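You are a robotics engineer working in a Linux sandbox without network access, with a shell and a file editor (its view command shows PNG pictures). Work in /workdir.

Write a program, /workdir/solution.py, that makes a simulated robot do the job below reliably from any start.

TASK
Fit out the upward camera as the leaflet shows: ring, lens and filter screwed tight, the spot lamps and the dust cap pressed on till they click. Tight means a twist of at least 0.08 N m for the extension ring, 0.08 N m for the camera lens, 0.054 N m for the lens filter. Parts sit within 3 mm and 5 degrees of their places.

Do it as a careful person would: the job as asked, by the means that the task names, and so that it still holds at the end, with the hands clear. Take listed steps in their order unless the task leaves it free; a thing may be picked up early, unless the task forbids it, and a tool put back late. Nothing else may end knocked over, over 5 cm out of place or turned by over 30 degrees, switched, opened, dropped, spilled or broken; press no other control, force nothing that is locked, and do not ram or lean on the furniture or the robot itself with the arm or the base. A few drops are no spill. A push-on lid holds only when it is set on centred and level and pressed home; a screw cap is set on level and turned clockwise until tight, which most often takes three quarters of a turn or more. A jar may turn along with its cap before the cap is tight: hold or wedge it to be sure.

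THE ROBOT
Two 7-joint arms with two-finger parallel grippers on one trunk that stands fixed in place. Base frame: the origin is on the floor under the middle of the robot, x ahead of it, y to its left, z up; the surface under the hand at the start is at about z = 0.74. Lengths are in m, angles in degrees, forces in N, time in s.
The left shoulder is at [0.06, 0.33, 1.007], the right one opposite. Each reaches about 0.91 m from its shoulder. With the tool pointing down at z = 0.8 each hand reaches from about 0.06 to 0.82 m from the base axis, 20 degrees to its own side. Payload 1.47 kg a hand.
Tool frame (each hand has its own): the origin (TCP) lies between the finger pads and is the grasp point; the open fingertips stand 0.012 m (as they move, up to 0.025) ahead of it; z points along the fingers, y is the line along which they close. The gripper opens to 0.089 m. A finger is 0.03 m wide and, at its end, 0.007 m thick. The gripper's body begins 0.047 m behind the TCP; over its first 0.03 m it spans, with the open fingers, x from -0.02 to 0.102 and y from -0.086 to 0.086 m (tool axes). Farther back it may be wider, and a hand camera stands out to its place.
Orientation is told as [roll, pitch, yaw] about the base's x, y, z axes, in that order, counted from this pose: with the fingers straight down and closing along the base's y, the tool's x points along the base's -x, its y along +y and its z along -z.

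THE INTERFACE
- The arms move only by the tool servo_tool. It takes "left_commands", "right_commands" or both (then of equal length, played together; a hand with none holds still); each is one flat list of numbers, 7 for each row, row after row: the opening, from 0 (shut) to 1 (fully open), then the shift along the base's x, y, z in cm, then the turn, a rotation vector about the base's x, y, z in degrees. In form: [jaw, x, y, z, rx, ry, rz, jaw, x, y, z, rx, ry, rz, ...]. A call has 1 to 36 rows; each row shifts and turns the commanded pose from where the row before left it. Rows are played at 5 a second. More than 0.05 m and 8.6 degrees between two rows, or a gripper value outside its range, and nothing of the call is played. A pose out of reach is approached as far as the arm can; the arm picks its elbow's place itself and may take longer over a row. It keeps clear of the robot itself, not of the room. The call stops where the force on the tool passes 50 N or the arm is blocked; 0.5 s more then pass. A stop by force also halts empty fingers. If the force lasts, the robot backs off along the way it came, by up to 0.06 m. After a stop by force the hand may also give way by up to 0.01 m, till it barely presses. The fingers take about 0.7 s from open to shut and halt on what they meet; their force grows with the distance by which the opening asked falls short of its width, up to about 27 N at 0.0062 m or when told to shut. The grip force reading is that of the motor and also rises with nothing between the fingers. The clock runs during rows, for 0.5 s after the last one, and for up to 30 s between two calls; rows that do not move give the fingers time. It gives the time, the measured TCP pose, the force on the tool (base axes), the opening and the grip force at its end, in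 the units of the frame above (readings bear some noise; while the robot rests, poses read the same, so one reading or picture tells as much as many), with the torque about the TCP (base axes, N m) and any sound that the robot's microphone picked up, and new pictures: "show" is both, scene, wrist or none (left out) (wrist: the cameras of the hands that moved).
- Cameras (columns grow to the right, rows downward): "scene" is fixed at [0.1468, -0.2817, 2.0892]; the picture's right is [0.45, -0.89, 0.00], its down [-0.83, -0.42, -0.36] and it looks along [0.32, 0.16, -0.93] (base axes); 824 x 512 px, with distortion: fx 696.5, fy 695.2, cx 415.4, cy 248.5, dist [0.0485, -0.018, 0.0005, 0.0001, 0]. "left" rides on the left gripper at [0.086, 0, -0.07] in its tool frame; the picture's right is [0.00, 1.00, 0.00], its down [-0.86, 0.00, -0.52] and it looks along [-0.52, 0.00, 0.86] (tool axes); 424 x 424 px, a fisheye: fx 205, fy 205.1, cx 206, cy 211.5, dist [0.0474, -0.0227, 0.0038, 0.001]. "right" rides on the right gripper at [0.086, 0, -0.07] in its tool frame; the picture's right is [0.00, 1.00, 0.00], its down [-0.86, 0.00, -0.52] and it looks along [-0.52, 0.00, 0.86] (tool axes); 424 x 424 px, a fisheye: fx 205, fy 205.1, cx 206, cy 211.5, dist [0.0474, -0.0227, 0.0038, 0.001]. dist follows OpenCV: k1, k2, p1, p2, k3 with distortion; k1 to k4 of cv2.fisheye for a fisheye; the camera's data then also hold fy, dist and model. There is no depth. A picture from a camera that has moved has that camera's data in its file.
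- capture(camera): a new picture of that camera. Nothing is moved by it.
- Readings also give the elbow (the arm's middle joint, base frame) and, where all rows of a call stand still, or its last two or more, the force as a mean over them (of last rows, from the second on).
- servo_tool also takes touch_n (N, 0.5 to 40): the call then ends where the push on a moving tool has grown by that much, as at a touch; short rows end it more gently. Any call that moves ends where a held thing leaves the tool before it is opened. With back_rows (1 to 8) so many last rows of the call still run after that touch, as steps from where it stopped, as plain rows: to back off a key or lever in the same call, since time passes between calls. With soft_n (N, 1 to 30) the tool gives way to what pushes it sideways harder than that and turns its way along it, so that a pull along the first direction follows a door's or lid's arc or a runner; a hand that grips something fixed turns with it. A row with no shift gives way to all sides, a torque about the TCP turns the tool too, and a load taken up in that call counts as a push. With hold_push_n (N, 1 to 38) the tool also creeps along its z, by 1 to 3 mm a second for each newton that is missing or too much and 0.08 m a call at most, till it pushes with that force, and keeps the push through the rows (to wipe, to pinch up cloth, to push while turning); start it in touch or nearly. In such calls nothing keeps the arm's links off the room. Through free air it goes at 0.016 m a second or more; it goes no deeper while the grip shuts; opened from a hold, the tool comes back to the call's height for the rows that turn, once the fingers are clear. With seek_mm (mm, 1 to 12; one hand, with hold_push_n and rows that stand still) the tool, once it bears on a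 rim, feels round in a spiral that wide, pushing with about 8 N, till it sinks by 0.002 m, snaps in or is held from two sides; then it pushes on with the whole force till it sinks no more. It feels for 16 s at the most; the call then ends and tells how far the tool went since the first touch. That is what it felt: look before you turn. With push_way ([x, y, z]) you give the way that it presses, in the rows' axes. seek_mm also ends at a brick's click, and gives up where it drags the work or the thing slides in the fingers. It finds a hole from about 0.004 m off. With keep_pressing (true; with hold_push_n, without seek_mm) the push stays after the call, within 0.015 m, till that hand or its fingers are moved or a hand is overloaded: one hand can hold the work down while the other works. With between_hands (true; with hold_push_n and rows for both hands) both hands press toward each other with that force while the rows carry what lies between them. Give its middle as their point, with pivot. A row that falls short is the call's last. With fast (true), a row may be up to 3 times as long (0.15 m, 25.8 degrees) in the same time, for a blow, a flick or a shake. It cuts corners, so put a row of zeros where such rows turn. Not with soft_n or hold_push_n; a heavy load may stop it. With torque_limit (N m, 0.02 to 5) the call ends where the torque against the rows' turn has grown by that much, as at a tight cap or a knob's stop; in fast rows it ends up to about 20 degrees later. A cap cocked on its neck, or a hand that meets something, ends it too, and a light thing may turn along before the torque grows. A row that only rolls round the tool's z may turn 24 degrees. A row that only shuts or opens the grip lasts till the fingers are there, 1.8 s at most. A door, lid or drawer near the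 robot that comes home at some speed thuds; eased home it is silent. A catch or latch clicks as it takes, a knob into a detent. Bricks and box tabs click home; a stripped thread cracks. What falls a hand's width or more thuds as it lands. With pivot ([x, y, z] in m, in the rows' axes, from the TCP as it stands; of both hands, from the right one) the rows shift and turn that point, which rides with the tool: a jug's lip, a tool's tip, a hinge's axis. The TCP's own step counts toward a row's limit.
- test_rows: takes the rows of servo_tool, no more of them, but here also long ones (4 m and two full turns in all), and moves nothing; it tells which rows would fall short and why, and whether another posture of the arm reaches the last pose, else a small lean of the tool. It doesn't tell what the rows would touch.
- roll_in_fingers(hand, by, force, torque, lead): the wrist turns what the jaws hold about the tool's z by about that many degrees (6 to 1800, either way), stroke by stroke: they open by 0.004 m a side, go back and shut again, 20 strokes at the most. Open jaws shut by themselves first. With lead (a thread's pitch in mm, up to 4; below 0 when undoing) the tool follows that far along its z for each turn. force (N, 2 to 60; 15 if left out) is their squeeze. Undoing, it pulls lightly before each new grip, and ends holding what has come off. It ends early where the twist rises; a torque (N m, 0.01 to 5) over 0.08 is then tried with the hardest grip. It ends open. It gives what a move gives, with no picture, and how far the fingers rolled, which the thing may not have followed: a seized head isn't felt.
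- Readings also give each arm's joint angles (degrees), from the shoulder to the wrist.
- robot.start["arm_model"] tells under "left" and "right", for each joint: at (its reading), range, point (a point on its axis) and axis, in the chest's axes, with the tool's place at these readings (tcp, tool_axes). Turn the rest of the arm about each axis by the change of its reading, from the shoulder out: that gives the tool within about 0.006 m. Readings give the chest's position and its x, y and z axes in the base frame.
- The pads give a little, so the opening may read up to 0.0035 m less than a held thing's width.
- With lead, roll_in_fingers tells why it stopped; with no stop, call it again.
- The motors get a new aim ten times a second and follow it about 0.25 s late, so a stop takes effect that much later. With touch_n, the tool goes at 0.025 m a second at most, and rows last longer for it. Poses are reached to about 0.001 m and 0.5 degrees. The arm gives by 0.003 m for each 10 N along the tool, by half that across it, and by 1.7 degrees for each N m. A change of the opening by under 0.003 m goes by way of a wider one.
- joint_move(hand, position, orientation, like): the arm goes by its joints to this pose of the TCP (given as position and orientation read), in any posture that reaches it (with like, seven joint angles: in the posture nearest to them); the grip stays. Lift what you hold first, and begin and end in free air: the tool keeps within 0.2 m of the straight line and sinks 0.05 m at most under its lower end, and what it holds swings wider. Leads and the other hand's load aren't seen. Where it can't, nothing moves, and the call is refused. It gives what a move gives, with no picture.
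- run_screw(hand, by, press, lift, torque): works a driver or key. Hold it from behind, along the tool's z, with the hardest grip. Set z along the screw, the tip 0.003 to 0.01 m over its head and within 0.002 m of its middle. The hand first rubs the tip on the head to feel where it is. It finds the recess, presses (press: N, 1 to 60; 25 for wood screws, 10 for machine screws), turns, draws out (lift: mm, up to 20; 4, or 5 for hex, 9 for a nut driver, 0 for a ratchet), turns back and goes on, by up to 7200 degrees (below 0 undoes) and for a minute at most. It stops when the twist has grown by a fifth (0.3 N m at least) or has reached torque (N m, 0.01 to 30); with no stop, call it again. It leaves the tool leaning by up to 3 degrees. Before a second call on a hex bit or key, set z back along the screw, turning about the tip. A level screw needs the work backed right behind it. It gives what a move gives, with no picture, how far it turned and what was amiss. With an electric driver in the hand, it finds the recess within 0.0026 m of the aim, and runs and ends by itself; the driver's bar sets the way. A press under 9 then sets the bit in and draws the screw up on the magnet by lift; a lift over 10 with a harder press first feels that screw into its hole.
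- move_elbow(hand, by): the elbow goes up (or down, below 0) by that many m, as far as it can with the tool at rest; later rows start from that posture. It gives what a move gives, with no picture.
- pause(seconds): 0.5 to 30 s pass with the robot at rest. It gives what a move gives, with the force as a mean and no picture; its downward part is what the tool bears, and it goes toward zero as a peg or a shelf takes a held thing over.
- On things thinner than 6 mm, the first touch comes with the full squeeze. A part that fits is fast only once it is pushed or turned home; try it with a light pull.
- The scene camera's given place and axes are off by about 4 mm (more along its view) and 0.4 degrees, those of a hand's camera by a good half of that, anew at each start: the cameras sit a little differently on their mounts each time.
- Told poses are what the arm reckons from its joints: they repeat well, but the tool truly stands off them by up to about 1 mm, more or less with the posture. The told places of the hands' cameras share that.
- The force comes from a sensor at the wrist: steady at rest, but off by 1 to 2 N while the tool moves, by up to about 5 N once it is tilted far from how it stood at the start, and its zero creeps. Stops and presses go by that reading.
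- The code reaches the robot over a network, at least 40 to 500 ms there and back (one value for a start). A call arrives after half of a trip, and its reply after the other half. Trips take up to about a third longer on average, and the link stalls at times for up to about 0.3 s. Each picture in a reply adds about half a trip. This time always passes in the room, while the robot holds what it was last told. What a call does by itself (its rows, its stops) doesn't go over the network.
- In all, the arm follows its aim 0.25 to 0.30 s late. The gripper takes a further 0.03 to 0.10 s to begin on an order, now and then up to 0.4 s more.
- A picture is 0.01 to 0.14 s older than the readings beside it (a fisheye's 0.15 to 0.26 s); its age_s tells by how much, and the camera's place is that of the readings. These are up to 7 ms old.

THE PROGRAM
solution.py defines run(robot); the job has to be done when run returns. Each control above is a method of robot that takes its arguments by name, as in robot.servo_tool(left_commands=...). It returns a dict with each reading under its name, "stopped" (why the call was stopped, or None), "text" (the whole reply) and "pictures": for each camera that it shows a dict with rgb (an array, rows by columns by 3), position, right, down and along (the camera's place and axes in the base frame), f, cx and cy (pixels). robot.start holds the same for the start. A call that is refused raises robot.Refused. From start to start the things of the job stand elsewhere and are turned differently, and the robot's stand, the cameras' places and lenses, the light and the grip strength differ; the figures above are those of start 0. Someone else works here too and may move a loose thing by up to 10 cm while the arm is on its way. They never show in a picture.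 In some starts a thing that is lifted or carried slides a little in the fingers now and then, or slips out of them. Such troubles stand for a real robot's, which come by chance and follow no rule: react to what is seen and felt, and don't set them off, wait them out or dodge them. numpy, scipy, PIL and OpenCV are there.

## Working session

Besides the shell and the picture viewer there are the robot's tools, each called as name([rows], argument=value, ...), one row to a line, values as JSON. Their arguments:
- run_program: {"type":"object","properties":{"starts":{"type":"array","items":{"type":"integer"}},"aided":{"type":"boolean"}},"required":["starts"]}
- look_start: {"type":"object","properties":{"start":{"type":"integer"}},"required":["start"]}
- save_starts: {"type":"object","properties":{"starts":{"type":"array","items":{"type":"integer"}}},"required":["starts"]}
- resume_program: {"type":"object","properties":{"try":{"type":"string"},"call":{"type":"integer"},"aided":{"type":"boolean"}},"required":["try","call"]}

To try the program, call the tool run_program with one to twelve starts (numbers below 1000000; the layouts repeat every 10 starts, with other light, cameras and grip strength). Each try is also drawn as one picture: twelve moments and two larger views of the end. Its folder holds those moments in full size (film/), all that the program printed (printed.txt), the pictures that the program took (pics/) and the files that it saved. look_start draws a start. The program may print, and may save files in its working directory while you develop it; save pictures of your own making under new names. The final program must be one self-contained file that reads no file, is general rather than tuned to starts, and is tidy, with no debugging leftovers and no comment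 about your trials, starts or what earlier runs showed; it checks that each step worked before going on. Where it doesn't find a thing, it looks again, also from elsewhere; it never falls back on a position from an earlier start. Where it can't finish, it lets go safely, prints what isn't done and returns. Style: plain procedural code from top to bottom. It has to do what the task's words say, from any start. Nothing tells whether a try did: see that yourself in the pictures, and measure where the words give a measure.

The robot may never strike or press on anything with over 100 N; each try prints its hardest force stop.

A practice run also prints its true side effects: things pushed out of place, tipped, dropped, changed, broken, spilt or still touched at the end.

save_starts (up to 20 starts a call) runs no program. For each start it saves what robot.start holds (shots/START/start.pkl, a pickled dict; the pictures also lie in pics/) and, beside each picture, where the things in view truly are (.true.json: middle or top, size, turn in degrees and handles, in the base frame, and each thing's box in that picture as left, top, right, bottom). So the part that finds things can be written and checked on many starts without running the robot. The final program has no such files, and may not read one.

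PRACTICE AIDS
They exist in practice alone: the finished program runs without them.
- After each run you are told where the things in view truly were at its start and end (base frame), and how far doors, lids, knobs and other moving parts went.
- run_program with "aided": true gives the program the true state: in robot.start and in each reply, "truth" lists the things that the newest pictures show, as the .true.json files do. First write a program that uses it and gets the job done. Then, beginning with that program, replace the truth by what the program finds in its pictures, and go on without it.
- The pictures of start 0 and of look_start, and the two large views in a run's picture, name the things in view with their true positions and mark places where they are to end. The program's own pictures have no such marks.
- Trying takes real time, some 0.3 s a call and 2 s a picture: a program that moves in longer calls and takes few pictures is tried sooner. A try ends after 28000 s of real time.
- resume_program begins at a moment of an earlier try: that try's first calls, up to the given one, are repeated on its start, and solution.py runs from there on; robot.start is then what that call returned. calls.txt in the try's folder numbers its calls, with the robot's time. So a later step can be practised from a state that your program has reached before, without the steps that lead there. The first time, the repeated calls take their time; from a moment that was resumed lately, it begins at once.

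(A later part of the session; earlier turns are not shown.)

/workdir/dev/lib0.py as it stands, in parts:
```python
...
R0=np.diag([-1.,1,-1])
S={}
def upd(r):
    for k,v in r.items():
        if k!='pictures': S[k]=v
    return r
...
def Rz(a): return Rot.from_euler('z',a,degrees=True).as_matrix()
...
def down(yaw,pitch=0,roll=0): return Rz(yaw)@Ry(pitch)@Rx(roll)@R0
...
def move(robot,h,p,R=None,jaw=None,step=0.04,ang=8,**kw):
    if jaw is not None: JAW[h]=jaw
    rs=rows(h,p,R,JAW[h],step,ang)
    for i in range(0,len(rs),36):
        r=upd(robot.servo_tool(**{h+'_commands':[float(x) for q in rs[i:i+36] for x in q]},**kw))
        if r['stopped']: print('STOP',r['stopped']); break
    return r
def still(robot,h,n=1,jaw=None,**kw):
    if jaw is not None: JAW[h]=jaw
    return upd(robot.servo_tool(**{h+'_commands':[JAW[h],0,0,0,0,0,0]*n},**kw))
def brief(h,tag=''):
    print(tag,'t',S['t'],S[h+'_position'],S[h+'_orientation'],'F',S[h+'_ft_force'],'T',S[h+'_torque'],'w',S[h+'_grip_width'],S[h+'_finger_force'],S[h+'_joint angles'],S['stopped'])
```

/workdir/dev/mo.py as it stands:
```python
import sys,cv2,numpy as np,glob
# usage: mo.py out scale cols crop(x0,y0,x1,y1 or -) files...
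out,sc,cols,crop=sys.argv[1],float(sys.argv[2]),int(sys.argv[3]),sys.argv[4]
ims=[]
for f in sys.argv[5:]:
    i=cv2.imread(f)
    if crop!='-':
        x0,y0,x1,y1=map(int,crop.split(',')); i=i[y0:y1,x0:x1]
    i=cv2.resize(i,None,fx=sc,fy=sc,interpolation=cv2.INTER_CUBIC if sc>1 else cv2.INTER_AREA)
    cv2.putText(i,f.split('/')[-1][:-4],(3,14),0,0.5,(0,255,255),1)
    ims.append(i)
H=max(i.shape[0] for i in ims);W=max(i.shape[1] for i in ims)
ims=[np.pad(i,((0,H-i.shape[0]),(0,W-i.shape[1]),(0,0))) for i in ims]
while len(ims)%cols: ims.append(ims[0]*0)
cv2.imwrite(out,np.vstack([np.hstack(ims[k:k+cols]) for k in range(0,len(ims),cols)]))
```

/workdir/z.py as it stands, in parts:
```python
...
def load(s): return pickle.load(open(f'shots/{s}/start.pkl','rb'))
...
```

View /workdir/v/a.png

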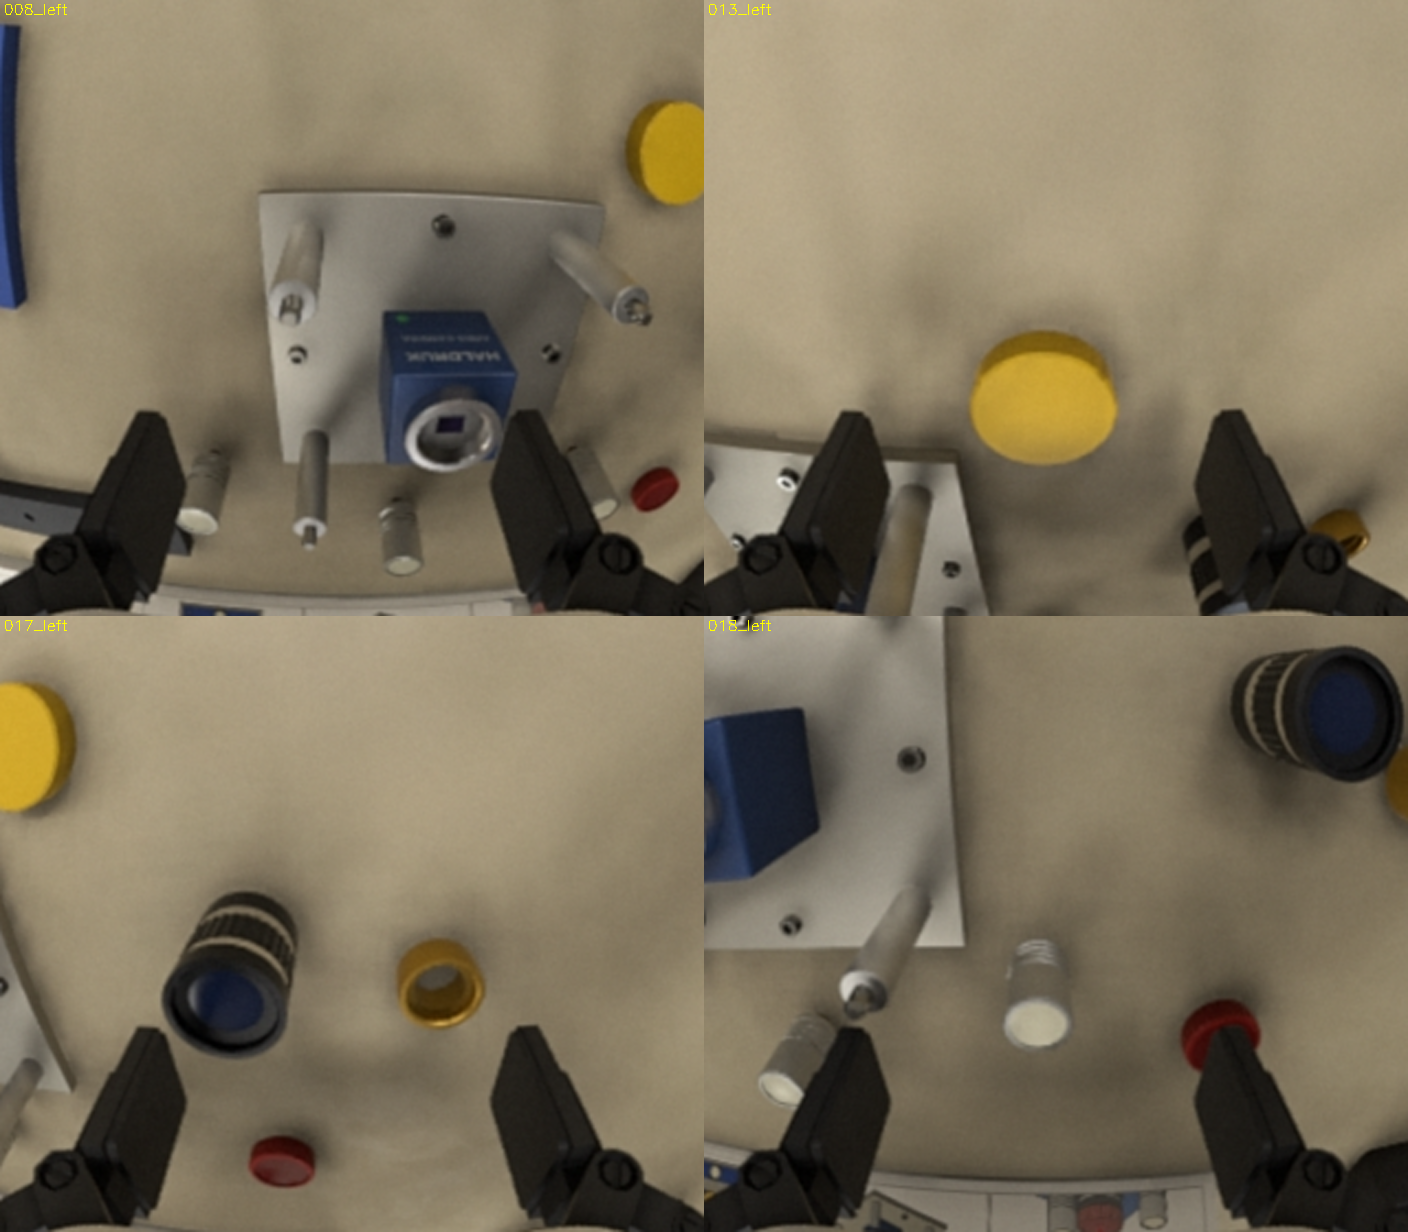

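View /workdir/v/b.png

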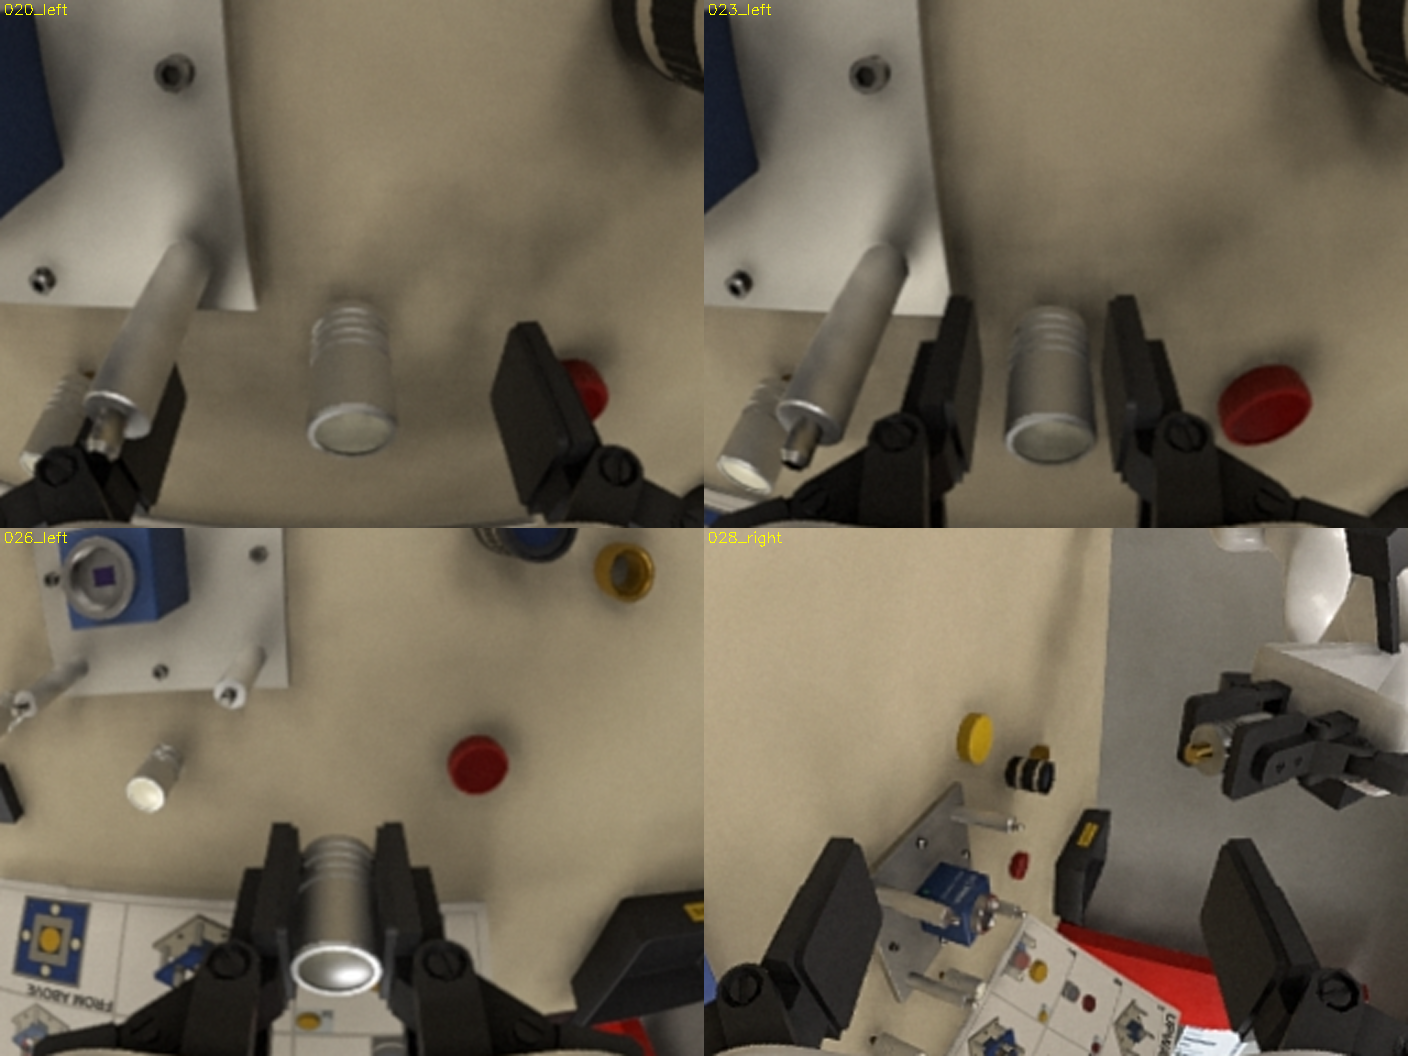

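```bash
cd /workdir; cat > dev/kin0.py <<'E'
def rot(axis,a):
    x,y,z=axis; K=np.array([[0,-z,y],[z,0,-x],[-y,x,0]])
    return np.eye(3)+np.sin(a)*K+(1-np.cos(a))*K@K
def fk(m,q,chest=np.array([0,0,1.007])):
    R=np.eye(3); t=np.zeros(3); P=[];A=[]
    for i in range(7):
        p=np.array(m['point'][i]); a=np.array(m['axis'][i]); a=a/np.linalg.norm(a)
        P.append(R@p+t); A.append(R@a)
        Ri=rot(a,np.radians(q[i]-m['at'][i]))
        t=t+R@(p-Ri@p); R=R@Ri
    return R@np.array(m['tcp'])+t+chest, R@np.array(m['tool_axes']).T, np.array(P)+chest, np.array(A)
def ik(m,p,R,q):
    q=np.array(q,float); lim=np.array(m['range'])
    for it in range(100):
        pc,Rc,P,A=fk(m,q)
        e=np.r_[np.array(p)-pc,0.3*Rot.from_matrix(R@Rc.T).as_rotvec()]
        if np.linalg.norm(e)<1e-4: 
            q[6]=(q[6]+180)%360-180
            return q
        J=np.r_[np.cross(A,pc-P).T,0.3*A.T]
        W=np.diag([1,1,.02,1,1,1,10])
        dq=np.degrees(W@J.T@np.linalg.solve(J@W@J.T+1e-4*np.eye(6),e))
        q=q+dq*min(1,20/np.abs(dq).max())
        q[:6]=np.clip(q[:6],lim[:6,0],lim[:6,1])
    return None
def natural(h,p,R):
    m=S['arm_model'][h]; az=np.degrees(np.arctan2(p[1]-m['point'][0][1],p[0]-m['point'][0][0]))
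    return ik(m,p,R,[az*m['axis'][0][2],30,0,90,0,60,0])
def jm(robot,h,p,R):
    q=natural(h,p,R)
    o=Rot.from_matrix(R@R0.T).as_euler('xyz',degrees=True)
    if q is None: print('no ik',p,o); return
    try:
        r=upd(robot.joint_move(hand=h,position=[float(x) for x in p],orientation=[float(x) for x in o],like=[float(x) for x in q]))
        print('jm',np.round(q,1)); brief(h)
    except robot.Refused as e: print('refused',e,np.round(q,1))
E
cat > dev/t.py <<'E'
exec(open('dev/lib0.py').read()); exec(open('dev/kin0.py').read())
np.set_printoptions(precision=4,suppress=True)
for s in (4,0,1):
  d=pickle.load(open(f'shots/{s}/start.pkl','rb')); upd(d)
  for h in ('left','right'):
    m=d['arm_model'][h]
    p,R,P,A=fk(m,np.zeros(7)); print(h,p,R.ravel()); 
    if s==4: print(np.c_[P,A])
    print(natural(h,[0.6,0.05,0.85],down(90)))
d=pickle.load(open(f'shots/4/start.pkl','rb'))
print(fk(d['arm_model']['left'],[155.0, -89.2, -88.9, 66.5, -89.7, 90.8, -138.9])[:2])
p,R,_,_=fk(d['arm_model']['right'],[110.8, -74.0, -98.6, 144.5, -8.3, 15.7, -174.6]); print(p,Rot.from_matrix(R@R0.T).as_euler('xyz',degrees=True))
E
python3 dev/t.py
```

```text
left [-0.0409  0.33    1.8893] [-1.      0.0001  0.     -0.0001 -1.     -0.0001  0.     -0.0001  1.    ]
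[[ 0.06    0.33    1.007   0.      0.     -1.    ]
 [ 0.06    0.33    1.007   0.      1.      0.    ]
 [ 0.06    0.33    1.3    -0.      0.     -1.    ]
 [ 0.1125  0.33    1.3     0.      1.      0.    ]
 [ 0.0351  0.3299  1.6425 -0.      0.     -1.    ]
 [ 0.0351  0.3299  1.6425 -0.0001  1.      0.    ]
 [-0.0408  0.33    1.7395 -0.      0.0001 -1.    ]]
[ 27.3704  33.2796   0.0455  90.5421  -0.0258  56.1773 -62.5709]
right [-0.041  -0.33    1.8893] [-1.      0.      0.0002 -0.     -1.     -0.      0.0002 -0.      1.    ]
[[ 0.06   -0.33    1.007   0.      0.      1.    ]
 [ 0.06   -0.33    1.007  -0.0001  1.      0.    ]
 [ 0.06   -0.33    1.3     0.0001  0.      1.    ]
 [ 0.1125 -0.33    1.2999 -0.0001  1.      0.    ]
 [ 0.035  -0.33    1.6424  0.0001 -0.      1.    ]
 [ 0.035  -0.33    1.6424 -0.0001  1.      0.    ]
 [-0.041  -0.33    1.7395  0.0002 -0.      1.    ]]
[ 35.193   44.5195  -0.0937  71.7735   0.0722  63.6942 125.1026]
left [-0.0409  0.33    1.8893] [-1.      0.0001  0.0001 -0.0001 -1.     -0.0001  0.0001 -0.0001  1.    ]
[ 27.3756  33.2613   0.0455  90.581   -0.0279  56.1501 -62.5682]
right [-0.0411 -0.33    1.8893] [-1.     -0.0001 -0.0001  0.0001 -1.     -0.0002 -0.0001 -0.0002  1.    ]
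[ 35.2005  44.5009  -0.0934  71.82     0.0845  63.682  125.0984]
left [-0.0409  0.33    1.8893] [-1.      0.0001 -0.     -0.0001 -1.     -0.     -0.     -0.      1.    ]
[ 27.3744  33.2839   0.0455  90.5572  -0.0292  56.1598 -62.5663]
right [-0.041  -0.3301  1.8893] [-1.      0.0002  0.0001 -0.0002 -1.     -0.      0.0001 -0.      1.    ]
[ 35.191   44.5229  -0.0938  71.7834   0.0674  63.6845 125.1044]
(array([0.714 , 0.1855, 0.7744]), array([[-1.    ,  0.0072,  0.0069],
       [ 0.0071,  1.    , -0.0061],
       [-0.0069, -0.0061, -1.    ]]))
[ 0.4507 -0.0504  0.8997] [69.8126 -0.0904  0.1622]
```

```bash
cd /workdir; cat > dev/e2.py <<'E'
def run(robot):
    upd(robot.start)
    out=[]
    def shot(h):
        upd(robot.pause(seconds=0.5))
        r=robot.capture(camera=h); out.append((h,dict(S),r['pictures'][h]))
    h='left'
    for yaw,z in [(20,.9),(90,.86),(135,.84),(180,.86),(225,.92),(270,.85),(330,.84)]:
        jm(robot,h,[0.62,0.07,0.92],down(yaw))
        move(robot,h,[0.62,0.07,z]); brief(h); shot(h); brief(h)
    jm(robot,h,[0.59,0.08,0.92],down(0,-40)@Rz(180)); move(robot,h,[0.59,0.08,0.85]); shot(h)
    jm(robot,h,[0.59,0.3,0.92],down(0,-60)@Rz(180)); move(robot,h,[0.56,0.3,0.79]); shot(h)
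    move(robot,h,[0.56,0.3,0.92])
    jm(robot,h,[0.45,0.4,0.95],down(180))
    for j in (1,.8,.6,.4,.2,0): still(robot,h,jaw=j); shot(h)
    h='right'
    for yaw,z in [(-20,.9),(-90,.83),(-180,.80),(-270,.85)]:
        jm(robot,h,[0.539,-0.153,0.92],down(yaw))
        move(robot,h,[0.539,-0.153,z]); brief(h); shot(h); brief(h)
    jm(robot,h,[0.74,-0.153,0.92],down(-20)); move(robot,h,[0.74,-0.153,.83]); shot(h)
    jm(robot,h,[0.74,-0.153,0.92],down(-100)); move(robot,h,[0.74,-0.153,.83]); shot(h)
    jm(robot,h,[0.55,-0.35,0.9],down(180))
    for j in (1,.8,.6,.4,.2,0):
        still(robot,h,jaw=j)
        move(robot,h,[0.55,-0.35,0.775]); upd(robot.pause(seconds=0.5))
        r=move(robot,h,[0.55,-0.35,0.745],step=0.001,touch_n=3); brief(h,'touch %.1f'%j)
        upd(robot.pause(seconds=0.5)); brief(h)
        if j==1: print(r['text'])
        upd(robot.servo_tool(right_commands=[j,0,0,1,0,0,0])); upd(robot.pause(seconds=0.5)); brief(h)
    pickle.dump(out,open('views4.pkl','wb'))
E
cat dev/lib0.py dev/kin0.py dev/e2.py > solution.py
```

```text
(no output)
```

run_program(starts=[4])

```text
start 4: the program ran to its end; ended at 160 s after 123 calls; force stops 0; side effects: none; picture: runs/004_start4/film.png
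truly, at the start (base frame, m): lamp frame middle [0.539, -0.153, 0.746], turned -102.0 degrees; extension ring middle [0.637, 0.336, 0.749], turned 177.0 degrees; camera lens middle [0.619, 0.267, 0.764], turned -138.0 degrees; lens filter middle [0.757, 0.268, 0.747], turned 36.0 degrees; spot lamp middle [0.753, 0.084, 0.763], turned 41.0 degrees; spot lamp middle [0.715, 0.187, 0.763], turned 76.0 degrees; spot lamp middle [0.725, -0.199, 0.763], turned -95.0 degrees; spot lamp middle [0.713, -0.019, 0.763], turned 35.0 degrees; dust cap middle [0.543, 0.19, 0.746], turned -126.0 degrees
truly, at the end (base frame, m): lamp frame middle [0.539, -0.153, 0.746], turned -102.0 degrees; extension ring middle [0.637, 0.336, 0.749], turned 177.0 degrees; camera lens middle [0.619, 0.267, 0.764], turned -138.0 degrees; lens filter middle [0.757, 0.268, 0.747], turned 36.0 degrees; spot lamp middle [0.753, 0.084, 0.763], turned 41.0 degrees; spot lamp middle [0.715, 0.187, 0.763], turned 76.0 degrees; spot lamp middle [0.725, -0.199, 0.763], turned -95.0 degrees; spot lamp middle [0.713, -0.019, 0.763], turned 35.0 degrees; dust cap middle [0.543, 0.19, 0.746], turned -126.0 degrees; lamp holder middle [0.78, -0.15, 0.748], turned -90.0 degrees; price list book middle [0.96, -0.33, 0.748], turned -86.0 degrees; sensor board middle [0.615, -0.788, 0.764], turned -90.0 degrees
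[0.1, 0.2, -179.9] F [0.1, -0.1, 0.1] T [0.02, 0.01, -0.01] w 0.0528 0.1 [-1.4, 21.9, -0.9, 124.2, 0.4, 33.7, -2.6] None
STOP stopped in row 13 (right hand): the force on the tool changed by as much as was asked; the commanded pose now lies on the row's line, as far along as the tool got
touch 0.4 t 137.7 [0.5501, -0.3506, 0.7645] [0.1, 0.2, -179.9] F [0.4, -0.3, 0.9] T [0.04, 0.03, -0.01] w 0.036 0.1 [-1.5, 23.0, -0.9, 124.1, 0.4, 32.7, -2.8] stopped in row 13 (right hand): the force on the tool changed by as much as was asked; the commanded pose now lies on the row's line, as far along as the tool got
 t 138.8 [0.5501, -0.3506, 0.7645] [0.1, 0.2, -179.9] F [0.5, -0.3, 1.0] T [0.05, 0.03, -0.02] w 0.036 0.1 [-1.5, 23.0, -0.9, 124.1, 0.4, 32.7, -2.7] None
 t 140.9 [0.5496, -0.3505, 0.7743] [0.1, 0.2, -179.9] F [0.3, -0.2, 0.2] T [0.04, 0.03, -0.01] w 0.036 0.1 [-1.4, 21.5, -0.9, 124.2, 0.4, 34.1, -2.7] None
STOP stopped in row 12 (right hand): the force on the tool changed by as much as was asked; the commanded pose now lies on the row's line, as far along as the tool got
touch 0.2 t 147.2 [0.5502, -0.3497, 0.765] [0.1, 0.1, -179.9] F [0.0, 0.1, 0.5] T [-0.01, 0.04, 0.01] w 0.018 0.1 [-1.4, 22.9, -0.9, 124.1, 0.4, 32.9, -2.6] stopped in row 12 (right hand): the force on the tool changed by as much as was asked; the commanded pose now lies on the row's line, as far along as the tool got
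 t 148.3 [0.5502, -0.3497, 0.7651] [0.1, 0.2, -179.9] F [0.2, 0.1, 0.3] T [0.0, 0.06, 0.01] w 0.018 0.0 [-1.4, 22.9, -0.9, 124.1, 0.4, 32.9, -2.6] None
 t 150.4 [0.5504, -0.3502, 0.7752] [0.1, 0.2, -179.9] F [0.2, -0.1, 0.0] T [0.0, 0.03, -0.01] w 0.018 0.2 [-1.4, 21.6, -0.9, 124.0, 0.4, 34.3, -2.7] None
STOP stopped in row 12 (right hand): the force on the tool changed by as much as was asked; the commanded pose now lies on the row's line, as far along as the tool got
touch 0.0 t 156.7 [0.55, -0.3496, 0.7642] [0.1, 0.2, -179.9] F [0.1, 0.0, 0.3] T [-0.01, 0.0, 0.0] w 0.0 23.2 [-1.4, 23.0, -0.9, 124.2, 0.4, 32.7, -2.6] stopped in row 12 (right hand): the force on the tool changed by as much as was asked; the commanded pose now lies on the row's line, as far along as the tool got
 t 157.8 [0.55, -0.3496, 0.7642] [0.1, 0.2, -179.9] F [0.1, 0.0, 0.3] T [0.0, 0.01, 0.01] w 0.0 22.9 [-1.4, 23.0, -0.9, 124.2, 0.4, 32.7, -2.6] None
 t 159.9 [0.5498, -0.3494, 0.7735] [0.1, 0.2, -179.9] F [0.1, -0.3, 0.2] T [0.05, 0.03, 0.0] w 0.0 22.3 [-1.4, 21.6, -0.9, 124.2, 0.3, 34.0, -2.6] None
```

```bash
cd /workdir; ls runs/004_start4; cut -c1-165 runs/004_start4/printed.txt | head -36; grep -A1 touch runs/004_start4/printed.txt | cut -c1-130;  P=runs/004_start4/pics; python3 dev/mo.py v/a.png 1.3 3 0,20,424,350 $(ls $P/*left.png | sed -n 2,10p)
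```

```text
calls.txt
film
film.png
pics
printed.txt
solution.py
views4.pkl
jm [ 2.480e+01  3.110e+01  1.000e-01  8.220e+01 -0.000e+00  6.670e+01
 -1.351e+02]
 t 2.4 [0.6199, 0.0697, 0.9195] [0.0, 0.1, 19.8] F [0.3, 0.3, -0.1] T [-0.04, 0.04, 0.0] w 0.0888 0.1 [24.0, 31.2, 1.2, 82.0, -0.6, 66.9, -134.9] None
 t 3.4 [0.6202, 0.0707, 0.9008] [0.1, 0.1, 19.8] F [0.2, 0.1, -0.1] T [0.0, 0.04, 0.01] w 0.0888 0.0 [23.9, 32.0, 1.3, 84.0, -0.7, 64.1, -134.9] None
 t 4.6 [0.6202, 0.0707, 0.9009] [0.0, 0.0, 19.8] F [0.2, 0.3, 0.2] T [-0.03, 0.04, 0.0] w 0.0888 0.0 [23.9, 31.9, 1.3, 84.0, -0.7, 64.1, -134.9] None
jm [ 24.9  31.1   0.   82.2  -0.   66.7 -65.1]
 t 7.1 [0.62, 0.07, 0.9199] [-0.1, 0.0, 90.1] F [0.3, 0.5, -0.3] T [-0.06, 0.06, -0.01] w 0.0888 0.1 [24.3, 31.0, 0.8, 82.2, -0.5, 66.7, -64.7] None
 t 8.2 [0.6199, 0.07, 0.8605] [0.0, 0.0, 90.0] F [0.0, 0.5, 0.0] T [-0.07, 0.0, 0.0] w 0.0888 0.1 [24.0, 34.4, 1.1, 87.0, -0.8, 58.7, -64.6] None
 t 9.3 [0.6198, 0.07, 0.86] [0.0, 0.0, 90.0] F [0.0, 0.2, 0.0] T [-0.02, 0.0, 0.0] w 0.0888 0.0 [24.1, 34.3, 1.1, 87.1, -0.8, 58.5, -64.6] None
jm [ 24.9  31.1   0.   82.2  -0.   66.7 -20.1]
 t 11.3 [0.6201, 0.07, 0.9206] [-0.2, 0.2, 135.1] F [0.4, 0.4, -0.3] T [-0.05, 0.06, 0.01] w 0.0888 0.0 [25.2, 30.8, -0.3, 82.5, 0.0, 66.4, -20.0] None
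 t 12.8 [0.6196, 0.0704, 0.8393] [-0.2, 0.1, 135.0] F [0.2, 0.2, 0.1] T [-0.02, 0.03, 0.0] w 0.0888 0.0 [24.9, 35.7, 0.0, 88.5, -0.2, 55.6, -19.9] None
 t 13.9 [0.6197, 0.0704, 0.8395] [-0.2, 0.1, 135.0] F [0.3, 0.2, 0.0] T [-0.03, 0.05, 0.0] w 0.0888 0.1 [25.0, 35.6, 0.0, 88.6, -0.2, 55.6, -20.0] None
jm [24.9 31.1 -0.  82.2  0.  66.8 24.9]
 t 15.9 [0.6198, 0.07, 0.92] [0.0, 0.0, -180.0] F [0.4, 0.4, -0.2] T [-0.05, 0.06, 0.0] w 0.0888 0.0 [24.9, 31.1, 0.0, 82.2, 0.0, 66.8, 25.0] None
 t 17.0 [0.621, 0.0697, 0.8604] [0.0, 0.0, 180.0] F [-0.1, 0.3, 0.4] T [-0.04, -0.01, 0.0] w 0.0888 0.2 [24.8, 34.5, 0.1, 86.7, -0.1, 58.8, 24.9] None
 t 18.2 [0.6207, 0.0698, 0.8601] [0.0, 0.0, 180.0] F [0.2, 0.5, 0.1] T [-0.07, 0.03, 0.0] w 0.0888 0.1 [24.8, 34.5, 0.1, 86.8, -0.1, 58.7, 24.9] None
jm [24.9 31.1 -0.  82.2  0.  66.7 69.9]
 t 20.2 [0.62, 0.0698, 0.9203] [0.1, 0.1, -135.1] F [0.2, 0.9, -0.2] T [-0.11, 0.05, 0.01] w 0.0888 0.1 [25.5, 30.9, -0.7, 82.4, 0.3, 66.5, 69.7] None
 t 21.1 [0.62, 0.0699, 0.9203] [-0.2, 0.1, -135.0] F [0.3, 0.3, 0.0] T [-0.04, 0.05, 0.0] w 0.0888 0.0 [25.6, 31.2, -0.8, 82.0, 0.2, 67.0, 69.8] None
 t 22.2 [0.62, 0.0699, 0.9203] [-0.2, 0.1, -135.0] F [0.3, 0.2, 0.0] T [-0.03, 0.05, 0.0] w 0.0888 0.0 [25.6, 31.2, -0.8, 82.0, 0.2, 67.0, 69.8] None
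jm [ 2.500e+01  3.110e+01 -1.000e-01  8.220e+01  0.000e+00  6.670e+01
  1.149e+02]
 t 24.2 [0.6201, 0.0704, 0.9203] [-0.1, 0.1, -90.0] F [0.4, 0.3, 0.0] T [-0.04, 0.06, 0.01] w 0.0888 0.2 [26.8, 31.2, -2.6, 82.0, 1.4, 67.0, 114.1] None
 t 25.5 [0.6198, 0.0697, 0.8493] [-0.2, 0.1, -90.2] F [0.0, 0.4, -0.1] T [-0.06, 0.01, 0.01] w 0.0888 0.1 [25.4, 35.3, -0.6, 87.4, 0.3, 57.6, 114.6] None
 t 26.6 [0.62, 0.0698, 0.8497] [-0.1, 0.1, -90.1] F [0.2, 0.3, 0.0] T [-0.04, 0.02, 0.01] w 0.0888 0.1 [25.4, 35.2, -0.6, 87.4, 0.4, 57.5, 114.6] None
jm [ 2.500e+01  3.110e+01 -1.000e-01  8.220e+01  1.000e-01  6.670e+01
  1.749e+02]
 t 28.9 [0.6203, 0.0704, 0.9198] [0.1, -0.2, -29.8] F [0.1, 0.2, 0.2] T [-0.03, 0.02, 0.0] w 0.0888 0.0 [25.2, 30.9, -0.4, 82.5, 0.1, 66.4, 175.0] None
 t 30.2 [0.6202, 0.0697, 0.8408] [0.1, -0.1, -29.9] F [0.2, -0.1, -0.4] T [0.01, 0.03, 0.0] w 0.0888 0.0 [25.6, 35.7, -0.8, 88.3, 0.5, 55.9, 174.7] None
 t 31.4 [0.6201, 0.0697, 0.8409] [0.1, -0.2, -29.9] F [0.4, 0.2, 0.1] T [-0.04, 0.05, 0.0] w 0.0888 0.1 [25.6, 35.7, -0.8, 88.3, 0.5, 55.9, 174.7] None
jm [ 26.3  10.2  -0.6 124.1 -62.7  18.2  81.7]
 t 34.3 [0.5899, 0.0802, 0.9205] [0.1, 40.1, -179.9] F [-1.7, -0.9, -0.8] T [0.11, -0.26, 0.08] w 0.0888 0.2 [26.3, 10.2, -0.6, 124.1, -62.7, 18.2, 81.9] None
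jm [  7.2  11.3  -0.3 152.2   8.6 -43.6  -2.7]
 t 39.9 [0.5894, 0.3002, 0.92] [0.2, 60.1, -180.0] F [-2.4, -1.0, -0.7] T [0.08, -0.28, 0.14] w 0.0888 0.1 [7.8, 11.3, -1.3, 152.4, 7.7, -44.0, -2.0] None
jm [-10.2 -12.9   0.  133.4   0.   59.4 -10.2]
touch 1.0 t 106.8 [0.5499, -0.35, 0.7521] [0.1, 0.2, -179.9] F [0.4, 0.0, 0.4] T [0.01, 0.05, -0.01] w 0.0888 0.1 [-1.4, 24.6, -0.
 t 108.0 [0.5499, -0.35, 0.7521] [0.1, 0.2, -179.9] F [0.3, -0.1, 0.3] T [0.04, 0.04, 0.0] w 0.0888 0.0 [-1.4, 24.6, -0.9, 124.1, 
--
touch 0.8 t 118.0 [0.5508, -0.35, 0.758] [0.1, 0.1, -179.9] F [0.0, 0.0, 0.9] T [0.05, 0.03, 0.0] w 0.0713 0.0 [-1.5, 23.9, -0.8, 
 t 119.1 [0.5508, -0.35, 0.7581] [0.1, 0.2, -179.9] F [-0.1, 0.2, 0.8] T [0.03, 0.03, -0.01] w 0.0713 0.2 [-1.5, 23.9, -0.8, 124.0
--
touch 0.6 t 128.0 [0.5499, -0.3496, 0.7624] [0.1, 0.1, -179.9] F [0.0, -0.1, 0.3] T [0.02, 0.03, 0.0] w 0.0528 0.1 [-1.4, 23.3, -0
 t 129.2 [0.55, -0.3496, 0.7624] [0.1, 0.2, -179.9] F [0.1, -0.1, 0.1] T [0.02, 0.02, -0.01] w 0.0528 0.0 [-1.4, 23.2, -0.9, 124.1
--
touch 0.4 t 137.7 [0.5501, -0.3506, 0.7645] [0.1, 0.2, -179.9] F [0.4, -0.3, 0.9] T [0.04, 0.03, -0.01] w 0.036 0.1 [-1.5, 23.0, -
 t 138.8 [0.5501, -0.3506, 0.7645] [0.1, 0.2, -179.9] F [0.5, -0.3, 1.0] T [0.05, 0.03, -0.02] w 0.036 0.1 [-1.5, 23.0, -0.9, 124.
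--
touch 0.2 t 147.2 [0.5502, -0.3497, 0.765] [0.1, 0.1, -179.9] F [0.0, 0.1, 0.5] T [-0.01, 0.04, 0.01] w 0.018 0.1 [-1.4, 22.9, -0.
 t 148.3 [0.5502, -0.3497, 0.7651] [0.1, 0.2, -179.9] F [0.2, 0.1, 0.3] T [0.0, 0.06, 0.01] w 0.018 0.0 [-1.4, 22.9, -0.9, 124.1, 
--
touch 0.0 t 156.7 [0.55, -0.3496, 0.7642] [0.1, 0.2, -179.9] F [0.1, 0.0, 0.3] T [-0.01, 0.0, 0.0] w 0.0 23.2 [-1.4, 23.0, -0.9, 1
 t 157.8 [0.55, -0.3496, 0.7642] [0.1, 0.2, -179.9] F [0.1, 0.0, 0.3] T [0.0, 0.01, 0.01] w 0.0 22.9 [-1.4, 23.0, -0.9, 124.2, 0.4
```

View /workdir/v/a.png

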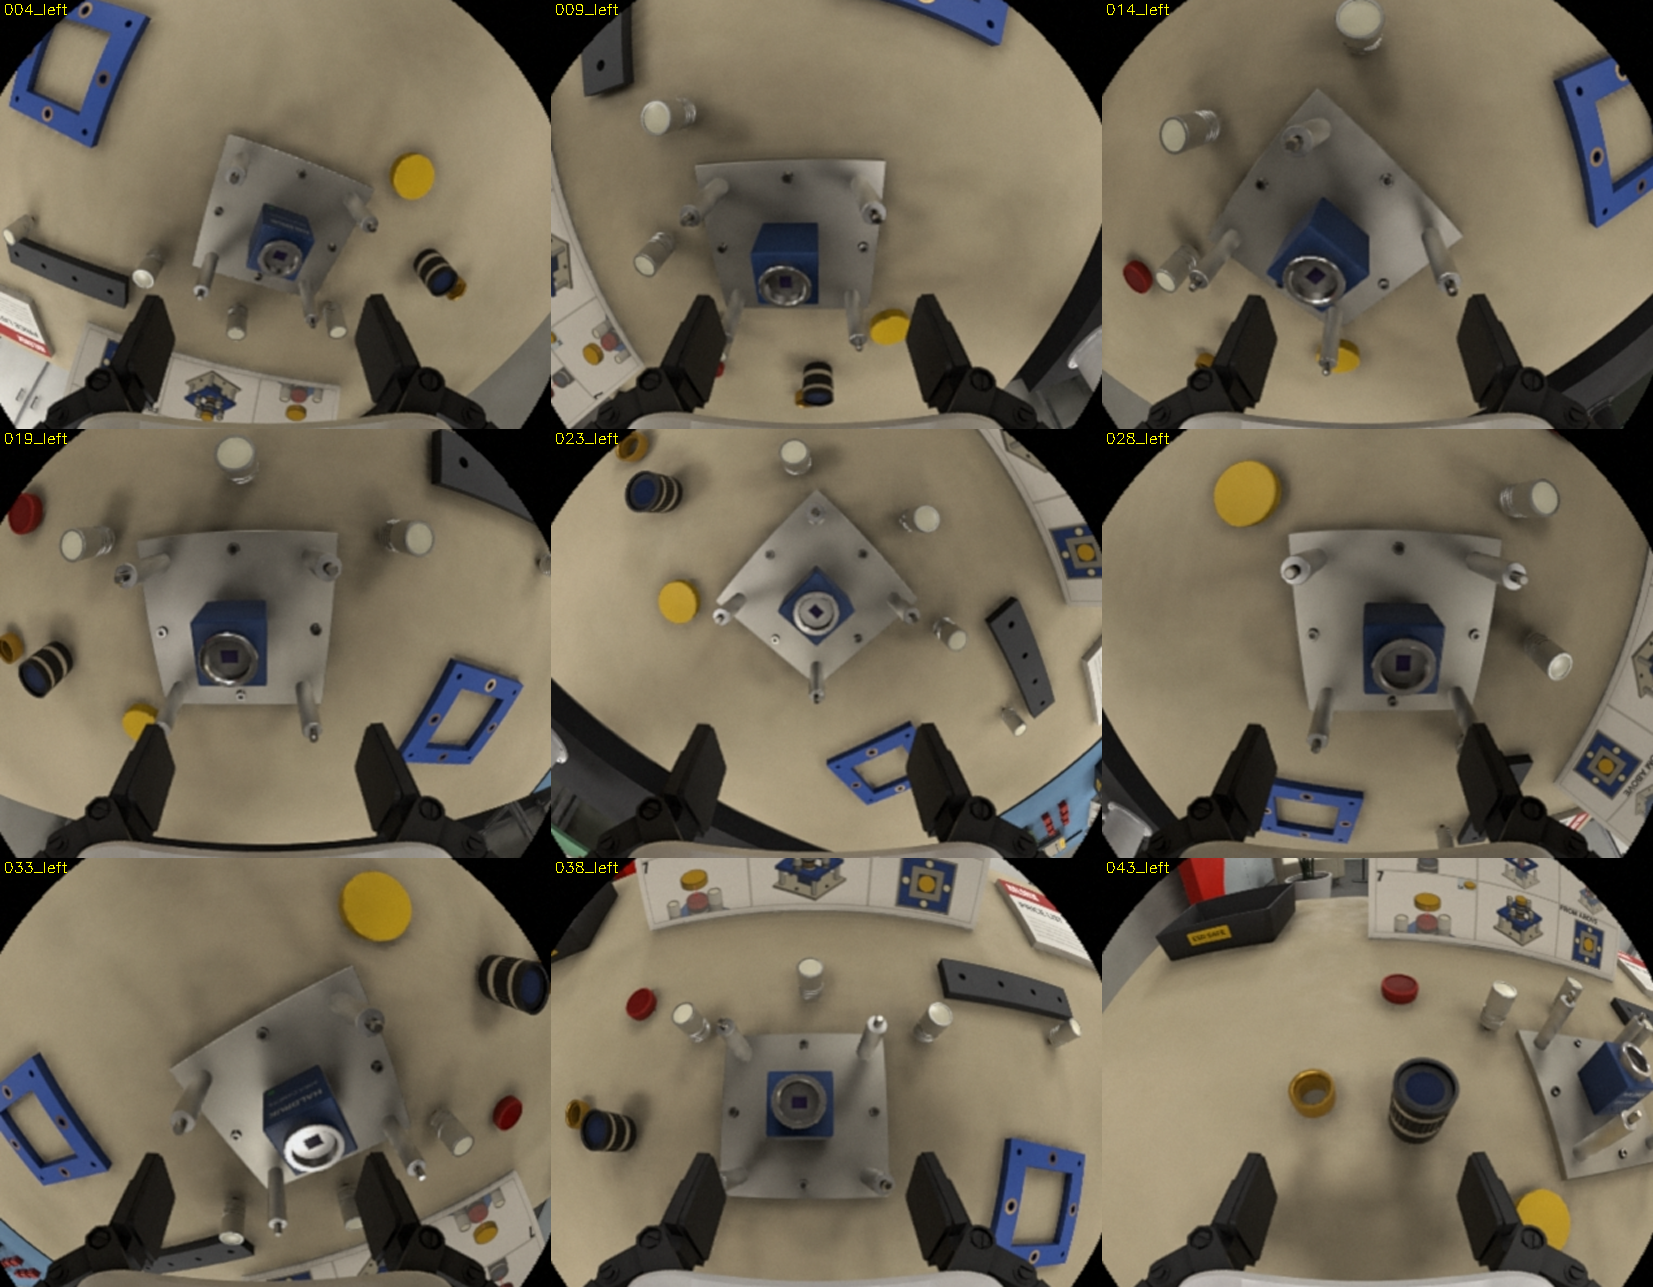

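```bash
cd /workdir; cat > dev/vis0.py <<'E'
import numpy as np, cv2, pickle
from scipy.spatial.transform import Rotation as Rot
from scipy.optimize import least_squares
def project(cam,P):
    q=(np.asarray(P)-cam['position'])@np.array([cam['right'],cam['down'],cam['along']]).T
    k=cam['dist']; x,y,z=q[...,0],q[...,1],q[...,2]
    if cam['model']=='fisheye':
        r=np.hypot(x,y)+1e-12; t=np.arctan2(r,z); t2=t*t
        s=t*(1+t2*(k[0]+t2*(k[1]+t2*(k[2]+t2*k[3]))))/r; u,v=x*s,y*s
    else:
        x,y=x/z,y/z; r2=x*x+y*y; s=1+r2*(k[0]+r2*(k[1]+r2*k[4]))
        u=x*s+2*k[2]*x*y+k[3]*(r2+2*x*x); v=y*s+k[2]*(r2+2*y*y)+2*k[3]*x*y
    return np.stack([cam['f']*u+cam['cx'],cam['fy']*v+cam['cy']],-1)
def rays(cam,px):
    px=np.asarray(px,float); u=(px[...,0]-cam['cx'])/cam['f']; v=(px[...,1]-cam['cy'])/cam['fy']; k=cam['dist']
    d=np.hypot(u,v)+1e-12; t=d.copy()
    if cam['model']=='fisheye':
        for i in range(8): t2=t*t; t=d/(1+t2*(k[0]+t2*(k[1]+t2*(k[2]+t2*k[3]))))
        q=np.stack([u/d*np.sin(t),v/d*np.sin(t),np.cos(t)],-1)
    else:
        for i in range(8): t2=t*t; t=d/(1+t2*(k[0]+t2*(k[1]+t2*k[4])))
        q=np.stack([u/d*t,v/d*t,np.ones_like(t)],-1); q/=np.linalg.norm(q,axis=-1,keepdims=True)
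    return q@np.array([cam['right'],cam['down'],cam['along']])
def onplane(cam,px,z):
    d=rays(cam,px); return cam['position']+d*((z-cam['position'][2])/d[...,2:])
def tri(obs):
    A=np.zeros((3,3));b=np.zeros(3)
    for c,px in obs:
        d=rays(c,px); M=np.eye(3)-np.outer(d,d); A+=M; b+=M@c['position']
    return np.linalg.solve(A,b)
def corrected(cam,m):
    A=np.array([cam['right'],cam['down'],cam['along']]); B=Rot.from_rotvec(m[3:6]).as_matrix()@A
    return dict(cam,position=cam['position']+m[:3]@A,right=B[0],down=B[1],along=B[2])
# solids: ('cyl',x,y,z0,z1,r) ('box',x,y,z0,z1,hx,hy)
def hidden(solids,eye,P):
    D=eye-P; L=np.linalg.norm(D,axis=1); D=D/L[:,None]+1e-12; hid=np.zeros(len(P),bool); e=3e-4
    for s in solids:
        O=P-[s[1],s[2],0]
        a,b=(s[3]+e-O[:,2])/D[:,2],(s[4]-e-O[:,2])/D[:,2]; lo,hi=np.minimum(a,b),np.maximum(a,b)
        if s[4]-s[3]<2*e: continue
        if s[0]=='box':
            for k in (0,1):
                a,b=(-s[5+k]+e-O[:,k])/D[:,k],(s[5+k]-e-O[:,k])/D[:,k]; lo=np.maximum(lo,np.minimum(a,b)); hi=np.minimum(hi,np.maximum(a,b))
        else:
            A=D[:,0]**2+D[:,1]**2; B=(O[:,:2]*D[:,:2]).sum(1); C=(O[:,:2]**2).sum(1)-(s[5]-e)**2
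            w=np.sqrt(np.maximum(B*B-A*C,0)); lo=np.maximum(lo,(-B-w)/A); hi=np.minimum(hi,(-B+w)/A)
        hid|=(hi>lo)&(hi>0)
    return hid
def edges(solids,eye):
    P=[];T=[];V=[];I=[]
    for n,s in enumerate(solids):
        c=np.array([s[1],s[2],0.]); e=eye-c; n0=sum(map(len,P))
        if s[0]=='cyl':
            r=s[5]; N=36 if s[-1] else 10; a=np.arange(N)*2*np.pi/N; n_=np.c_[np.cos(a),np.sin(a),0*a]; t=np.c_[-np.sin(a),np.cos(a),0*a]
            front=n_@e>r
            P+= [c+r*n_+[0,0,s[4]],c+r*n_+[0,0,s[3]]]; T+=[t,t]; V+=[front|(e[2]>s[4]),(front|(e[2]<s[3]))&(s[4]>s[3])]
            d=np.hypot(*e[:2]); b=np.arccos(min(1,r/d)); z=np.linspace(s[3],s[4],10)[1:-1]
            for sg in (1,-1):
                a=np.arctan2(e[1],e[0])+sg*b
                P.append(c+np.c_[0*z+r*np.cos(a),0*z+r*np.sin(a),z]); T.append(np.tile([0,0,1.],(8,1))); V.append(np.full(8,d>1.5*r and s[4]>s[3]))
        else:
            u=np.linspace(-1,1,14)[1:-1,None]; h=np.array([s[5],s[6],0])
            for n_ in np.array([[1,0,0],[0,1,0],[-1,0,0],[0,-1,0.]]):
                t=np.array([-n_[1],n_[0],0]); f=n_@(e-n_*h)>0; f2=t@(e-t*h)>0
                P+=[c+n_*h+u*t*h+[0,0,s[4]],c+n_*h+u*t*h+[0,0,s[3]],c+(n_+t)*h+[0,0,1]*((s[3]+s[4])/2+u*(s[4]-s[3])/2)]
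                T+=[np.tile(t,(12,1))]*2+[np.tile([0,0,1.],(12,1))]; V+=[np.full(12,True),np.full(12,f and s[4]>s[3]),np.full(12,f!=f2 and s[4]-s[3]>0.02)]
        I+= [n]*(sum(map(len,P))-n0)
    return np.vstack(P),np.vstack(T),np.hstack(V),np.array(I)
def find_edges(cam,P,T,w):
    a=project(cam,P); t=project(cam,P+1e-4*T)-a; n=np.c_[-t[:,1],t[:,0]]; n/=np.linalg.norm(n,axis=1,keepdims=True)+1e-12
    s=np.arange(-w-1,w+1.01,0.5); xy=(a[:,None]+s[None,:,None]*n[:,None]).astype(np.float32)
    pr=cv2.remap(cam['img'],xy[...,0],xy[...,1],cv2.INTER_CUBIC)
    g=np.linalg.norm(pr[:,2:]-pr[:,:-2],axis=2); s=s[2:-2]
    peak=(g[:,1:-1]>=g[:,2:])&(g[:,1:-1]>g[:,:-2])
    k=np.argmax(g[:,1:-1]*peak*np.exp(-(s/w)**2),1); i=np.arange(len(k))
    l,m,r=g[i,k],g[i,k+1],g[i,k+2]
    off=s[k]+0.25*(l-r)/np.minimum(l-2*m+r,-1e-6)
    ok=peak[i,k]&(m>5)
    return a+off[:,None]*n,n,ok,m
def prep(cam):
    cam['img']=cv2.GaussianBlur(cam['rgb'].astype(np.float32),(0,0),0.6); return cam
def free_px(a):
    return (np.hypot(a[:,0]-206,a[:,1]-211)<200)&(a[:,1]<310)&((a[:,1]<225)|(np.abs(a[:,0]-206)<65))&(a[:,1]>3)
def Rz(a): return Rot.from_euler('z',a,degrees=True).as_matrix()
E
cat > dev/geo.py <<'E'
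exec(open('dev/vis0.py').read())
np.set_printoptions(precision=4,suppress=True,linewidth=150)
V=pickle.load(open('runs/004_start4/views4.pkl','rb')); C=[prep(v[2]) for v in V]
def px(k,x,y): return (C[k],np.array([(x-551.2*(k%3))/1.3,(y-429*(k//3))/1.3+20]))
print('sensor',tri([px(0,280,256),px(1,785,281),px(2,1316,275),px(3,229,657),px(4,816,611),px(7,799,1102)]))
print('corner',tri([px(0,231,134),px(1,885,160),px(2,1462,237)]))
print('pin',tri([px(3,313,737),px(4,816,697)]),tri([px(1,877,216),px(2,1452,290),px(3,313,737)]))
print('body',tri([px(3,267,685),px(4,816,644),px(7,833,1136)]))
names=['x','y','yaw','ph','pt','bh','bt','mr','mt','pxy','pr','pz','nr','nz','mi']
g0=np.array([0.62,0.07,0,0.07,0.008,0.022,0.052,0.017,0.058,0.055,0.007,0.066,0.003,0.076,0.013])
def solids(g):
    x,y,yaw,ph,pt,bh,bt,mr,mt,pxy,pr,pz,nr,nz,mi=g
    s=[('box',0,0,0,pt,ph,ph),('box',0,0,pt,bt,bh,bh),('cyl',0,0,bt,mt,mr,1),('cyl',0,0,mt,mt,mi,1)]
    for a in (1,-1):
        for b in (1,-1): s+=[('cyl',a*pxy,b*pxy,pt,pz,pr,0),('cyl',a*pxy,b*pxy,pz,nz,nr,0)]
    return s
def world(x,c):
    g=x[6:]; cam=corrected(c,x[:6]); R=Rz(np.degrees(g[2])); o=np.array([g[0],g[1],0.74]); eye=(cam['position']-o)@R
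    s=solids(g); P,T,Vv,I=edges(s,eye); return cam,P@R.T+o,T@R.T,(Vv,s,eye,P)
x=np.r_[np.zeros(6),g0]; CC=C[:8]
for w in (7,5,4,3,3,2,2,2):
    M=[]
    for c in CC:
        cam,P,T,(Vv,s,eye,Pl)=world(x,c); q,n,ok,m=find_edges(cam,P,T,w); ok&=Vv&~hidden(s,eye,Pl)&free_px(q); M.append((q,n,ok,np.minimum(m/20,1)))
    def res(x):
        r=[x[:3]/0.002,x[3:6]/0.004]
        for c,(q,n,ok,m) in zip(CC,M):
            cam,P,T,_=world(x,c); r.append((((project(cam,P)-q)*n).sum(1)*m)[ok])
        return np.hstack(r)
    o=least_squares(res,x,loss='cauchy',f_scale=w/5,x_scale=0.001); x=o.x; print(w,np.median(np.abs(o.fun)))
print(x[:6]); print(dict(zip(names,np.round(x[6:]*1000,2).tolist())))
ims=[]
for c in CC[1:7]:
    cam,P,T,(Vv,s,eye,Pl)=world(x,c); a=project(cam,P)[Vv&~hidden(s,eye,Pl)]
    i=cv2.resize(c['rgb'][:,:,::-1],None,fx=2.5,fy=2.5,interpolation=cv2.INTER_CUBIC)
    for p in a: cv2.circle(i,tuple(np.round((p+.5)*2.5-.5).astype(int).tolist()),1,(0,0,255),-1)
    ims.append(i[200:780,260:800])
cv2.imwrite('v/a.png',np.vstack([np.hstack(ims[:3]),np.hstack(ims[3:])]))
E
python3 dev/geo.py
```

```text
sensor [0.6395 0.0903 0.7977]
corner [0.5733 0.0229 0.7502]
pin [0.5859 0.0406 0.8074] [0.5889 0.0403 0.8084]
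body [0.6169 0.0706 0.7939]
7 1.5436274788706223
5 1.0687189417104572
4 0.7513425748958624
3 0.5427856616831834
3 0.5206653661077444
2 0.38180702146833495
2 0.3656288731255602
2 0.3645813399947972
[ 0.0016 -0.0007 -0.0047 -0.003  -0.0011  0.03  ]
{'x': 620.67, 'y': 69.04, 'yaw': 23.74, 'ph': 75.34, 'pt': 4.3, 'bh': 25.86, 'bt': 41.18, 'mr': 14.22, 'mt': 57.1, 'pxy': 59.49, 'pr': 10.38, 'pz': 59.73, 'nr': 1.86, 'nz': 69.67, 'mi': 14.31}
```

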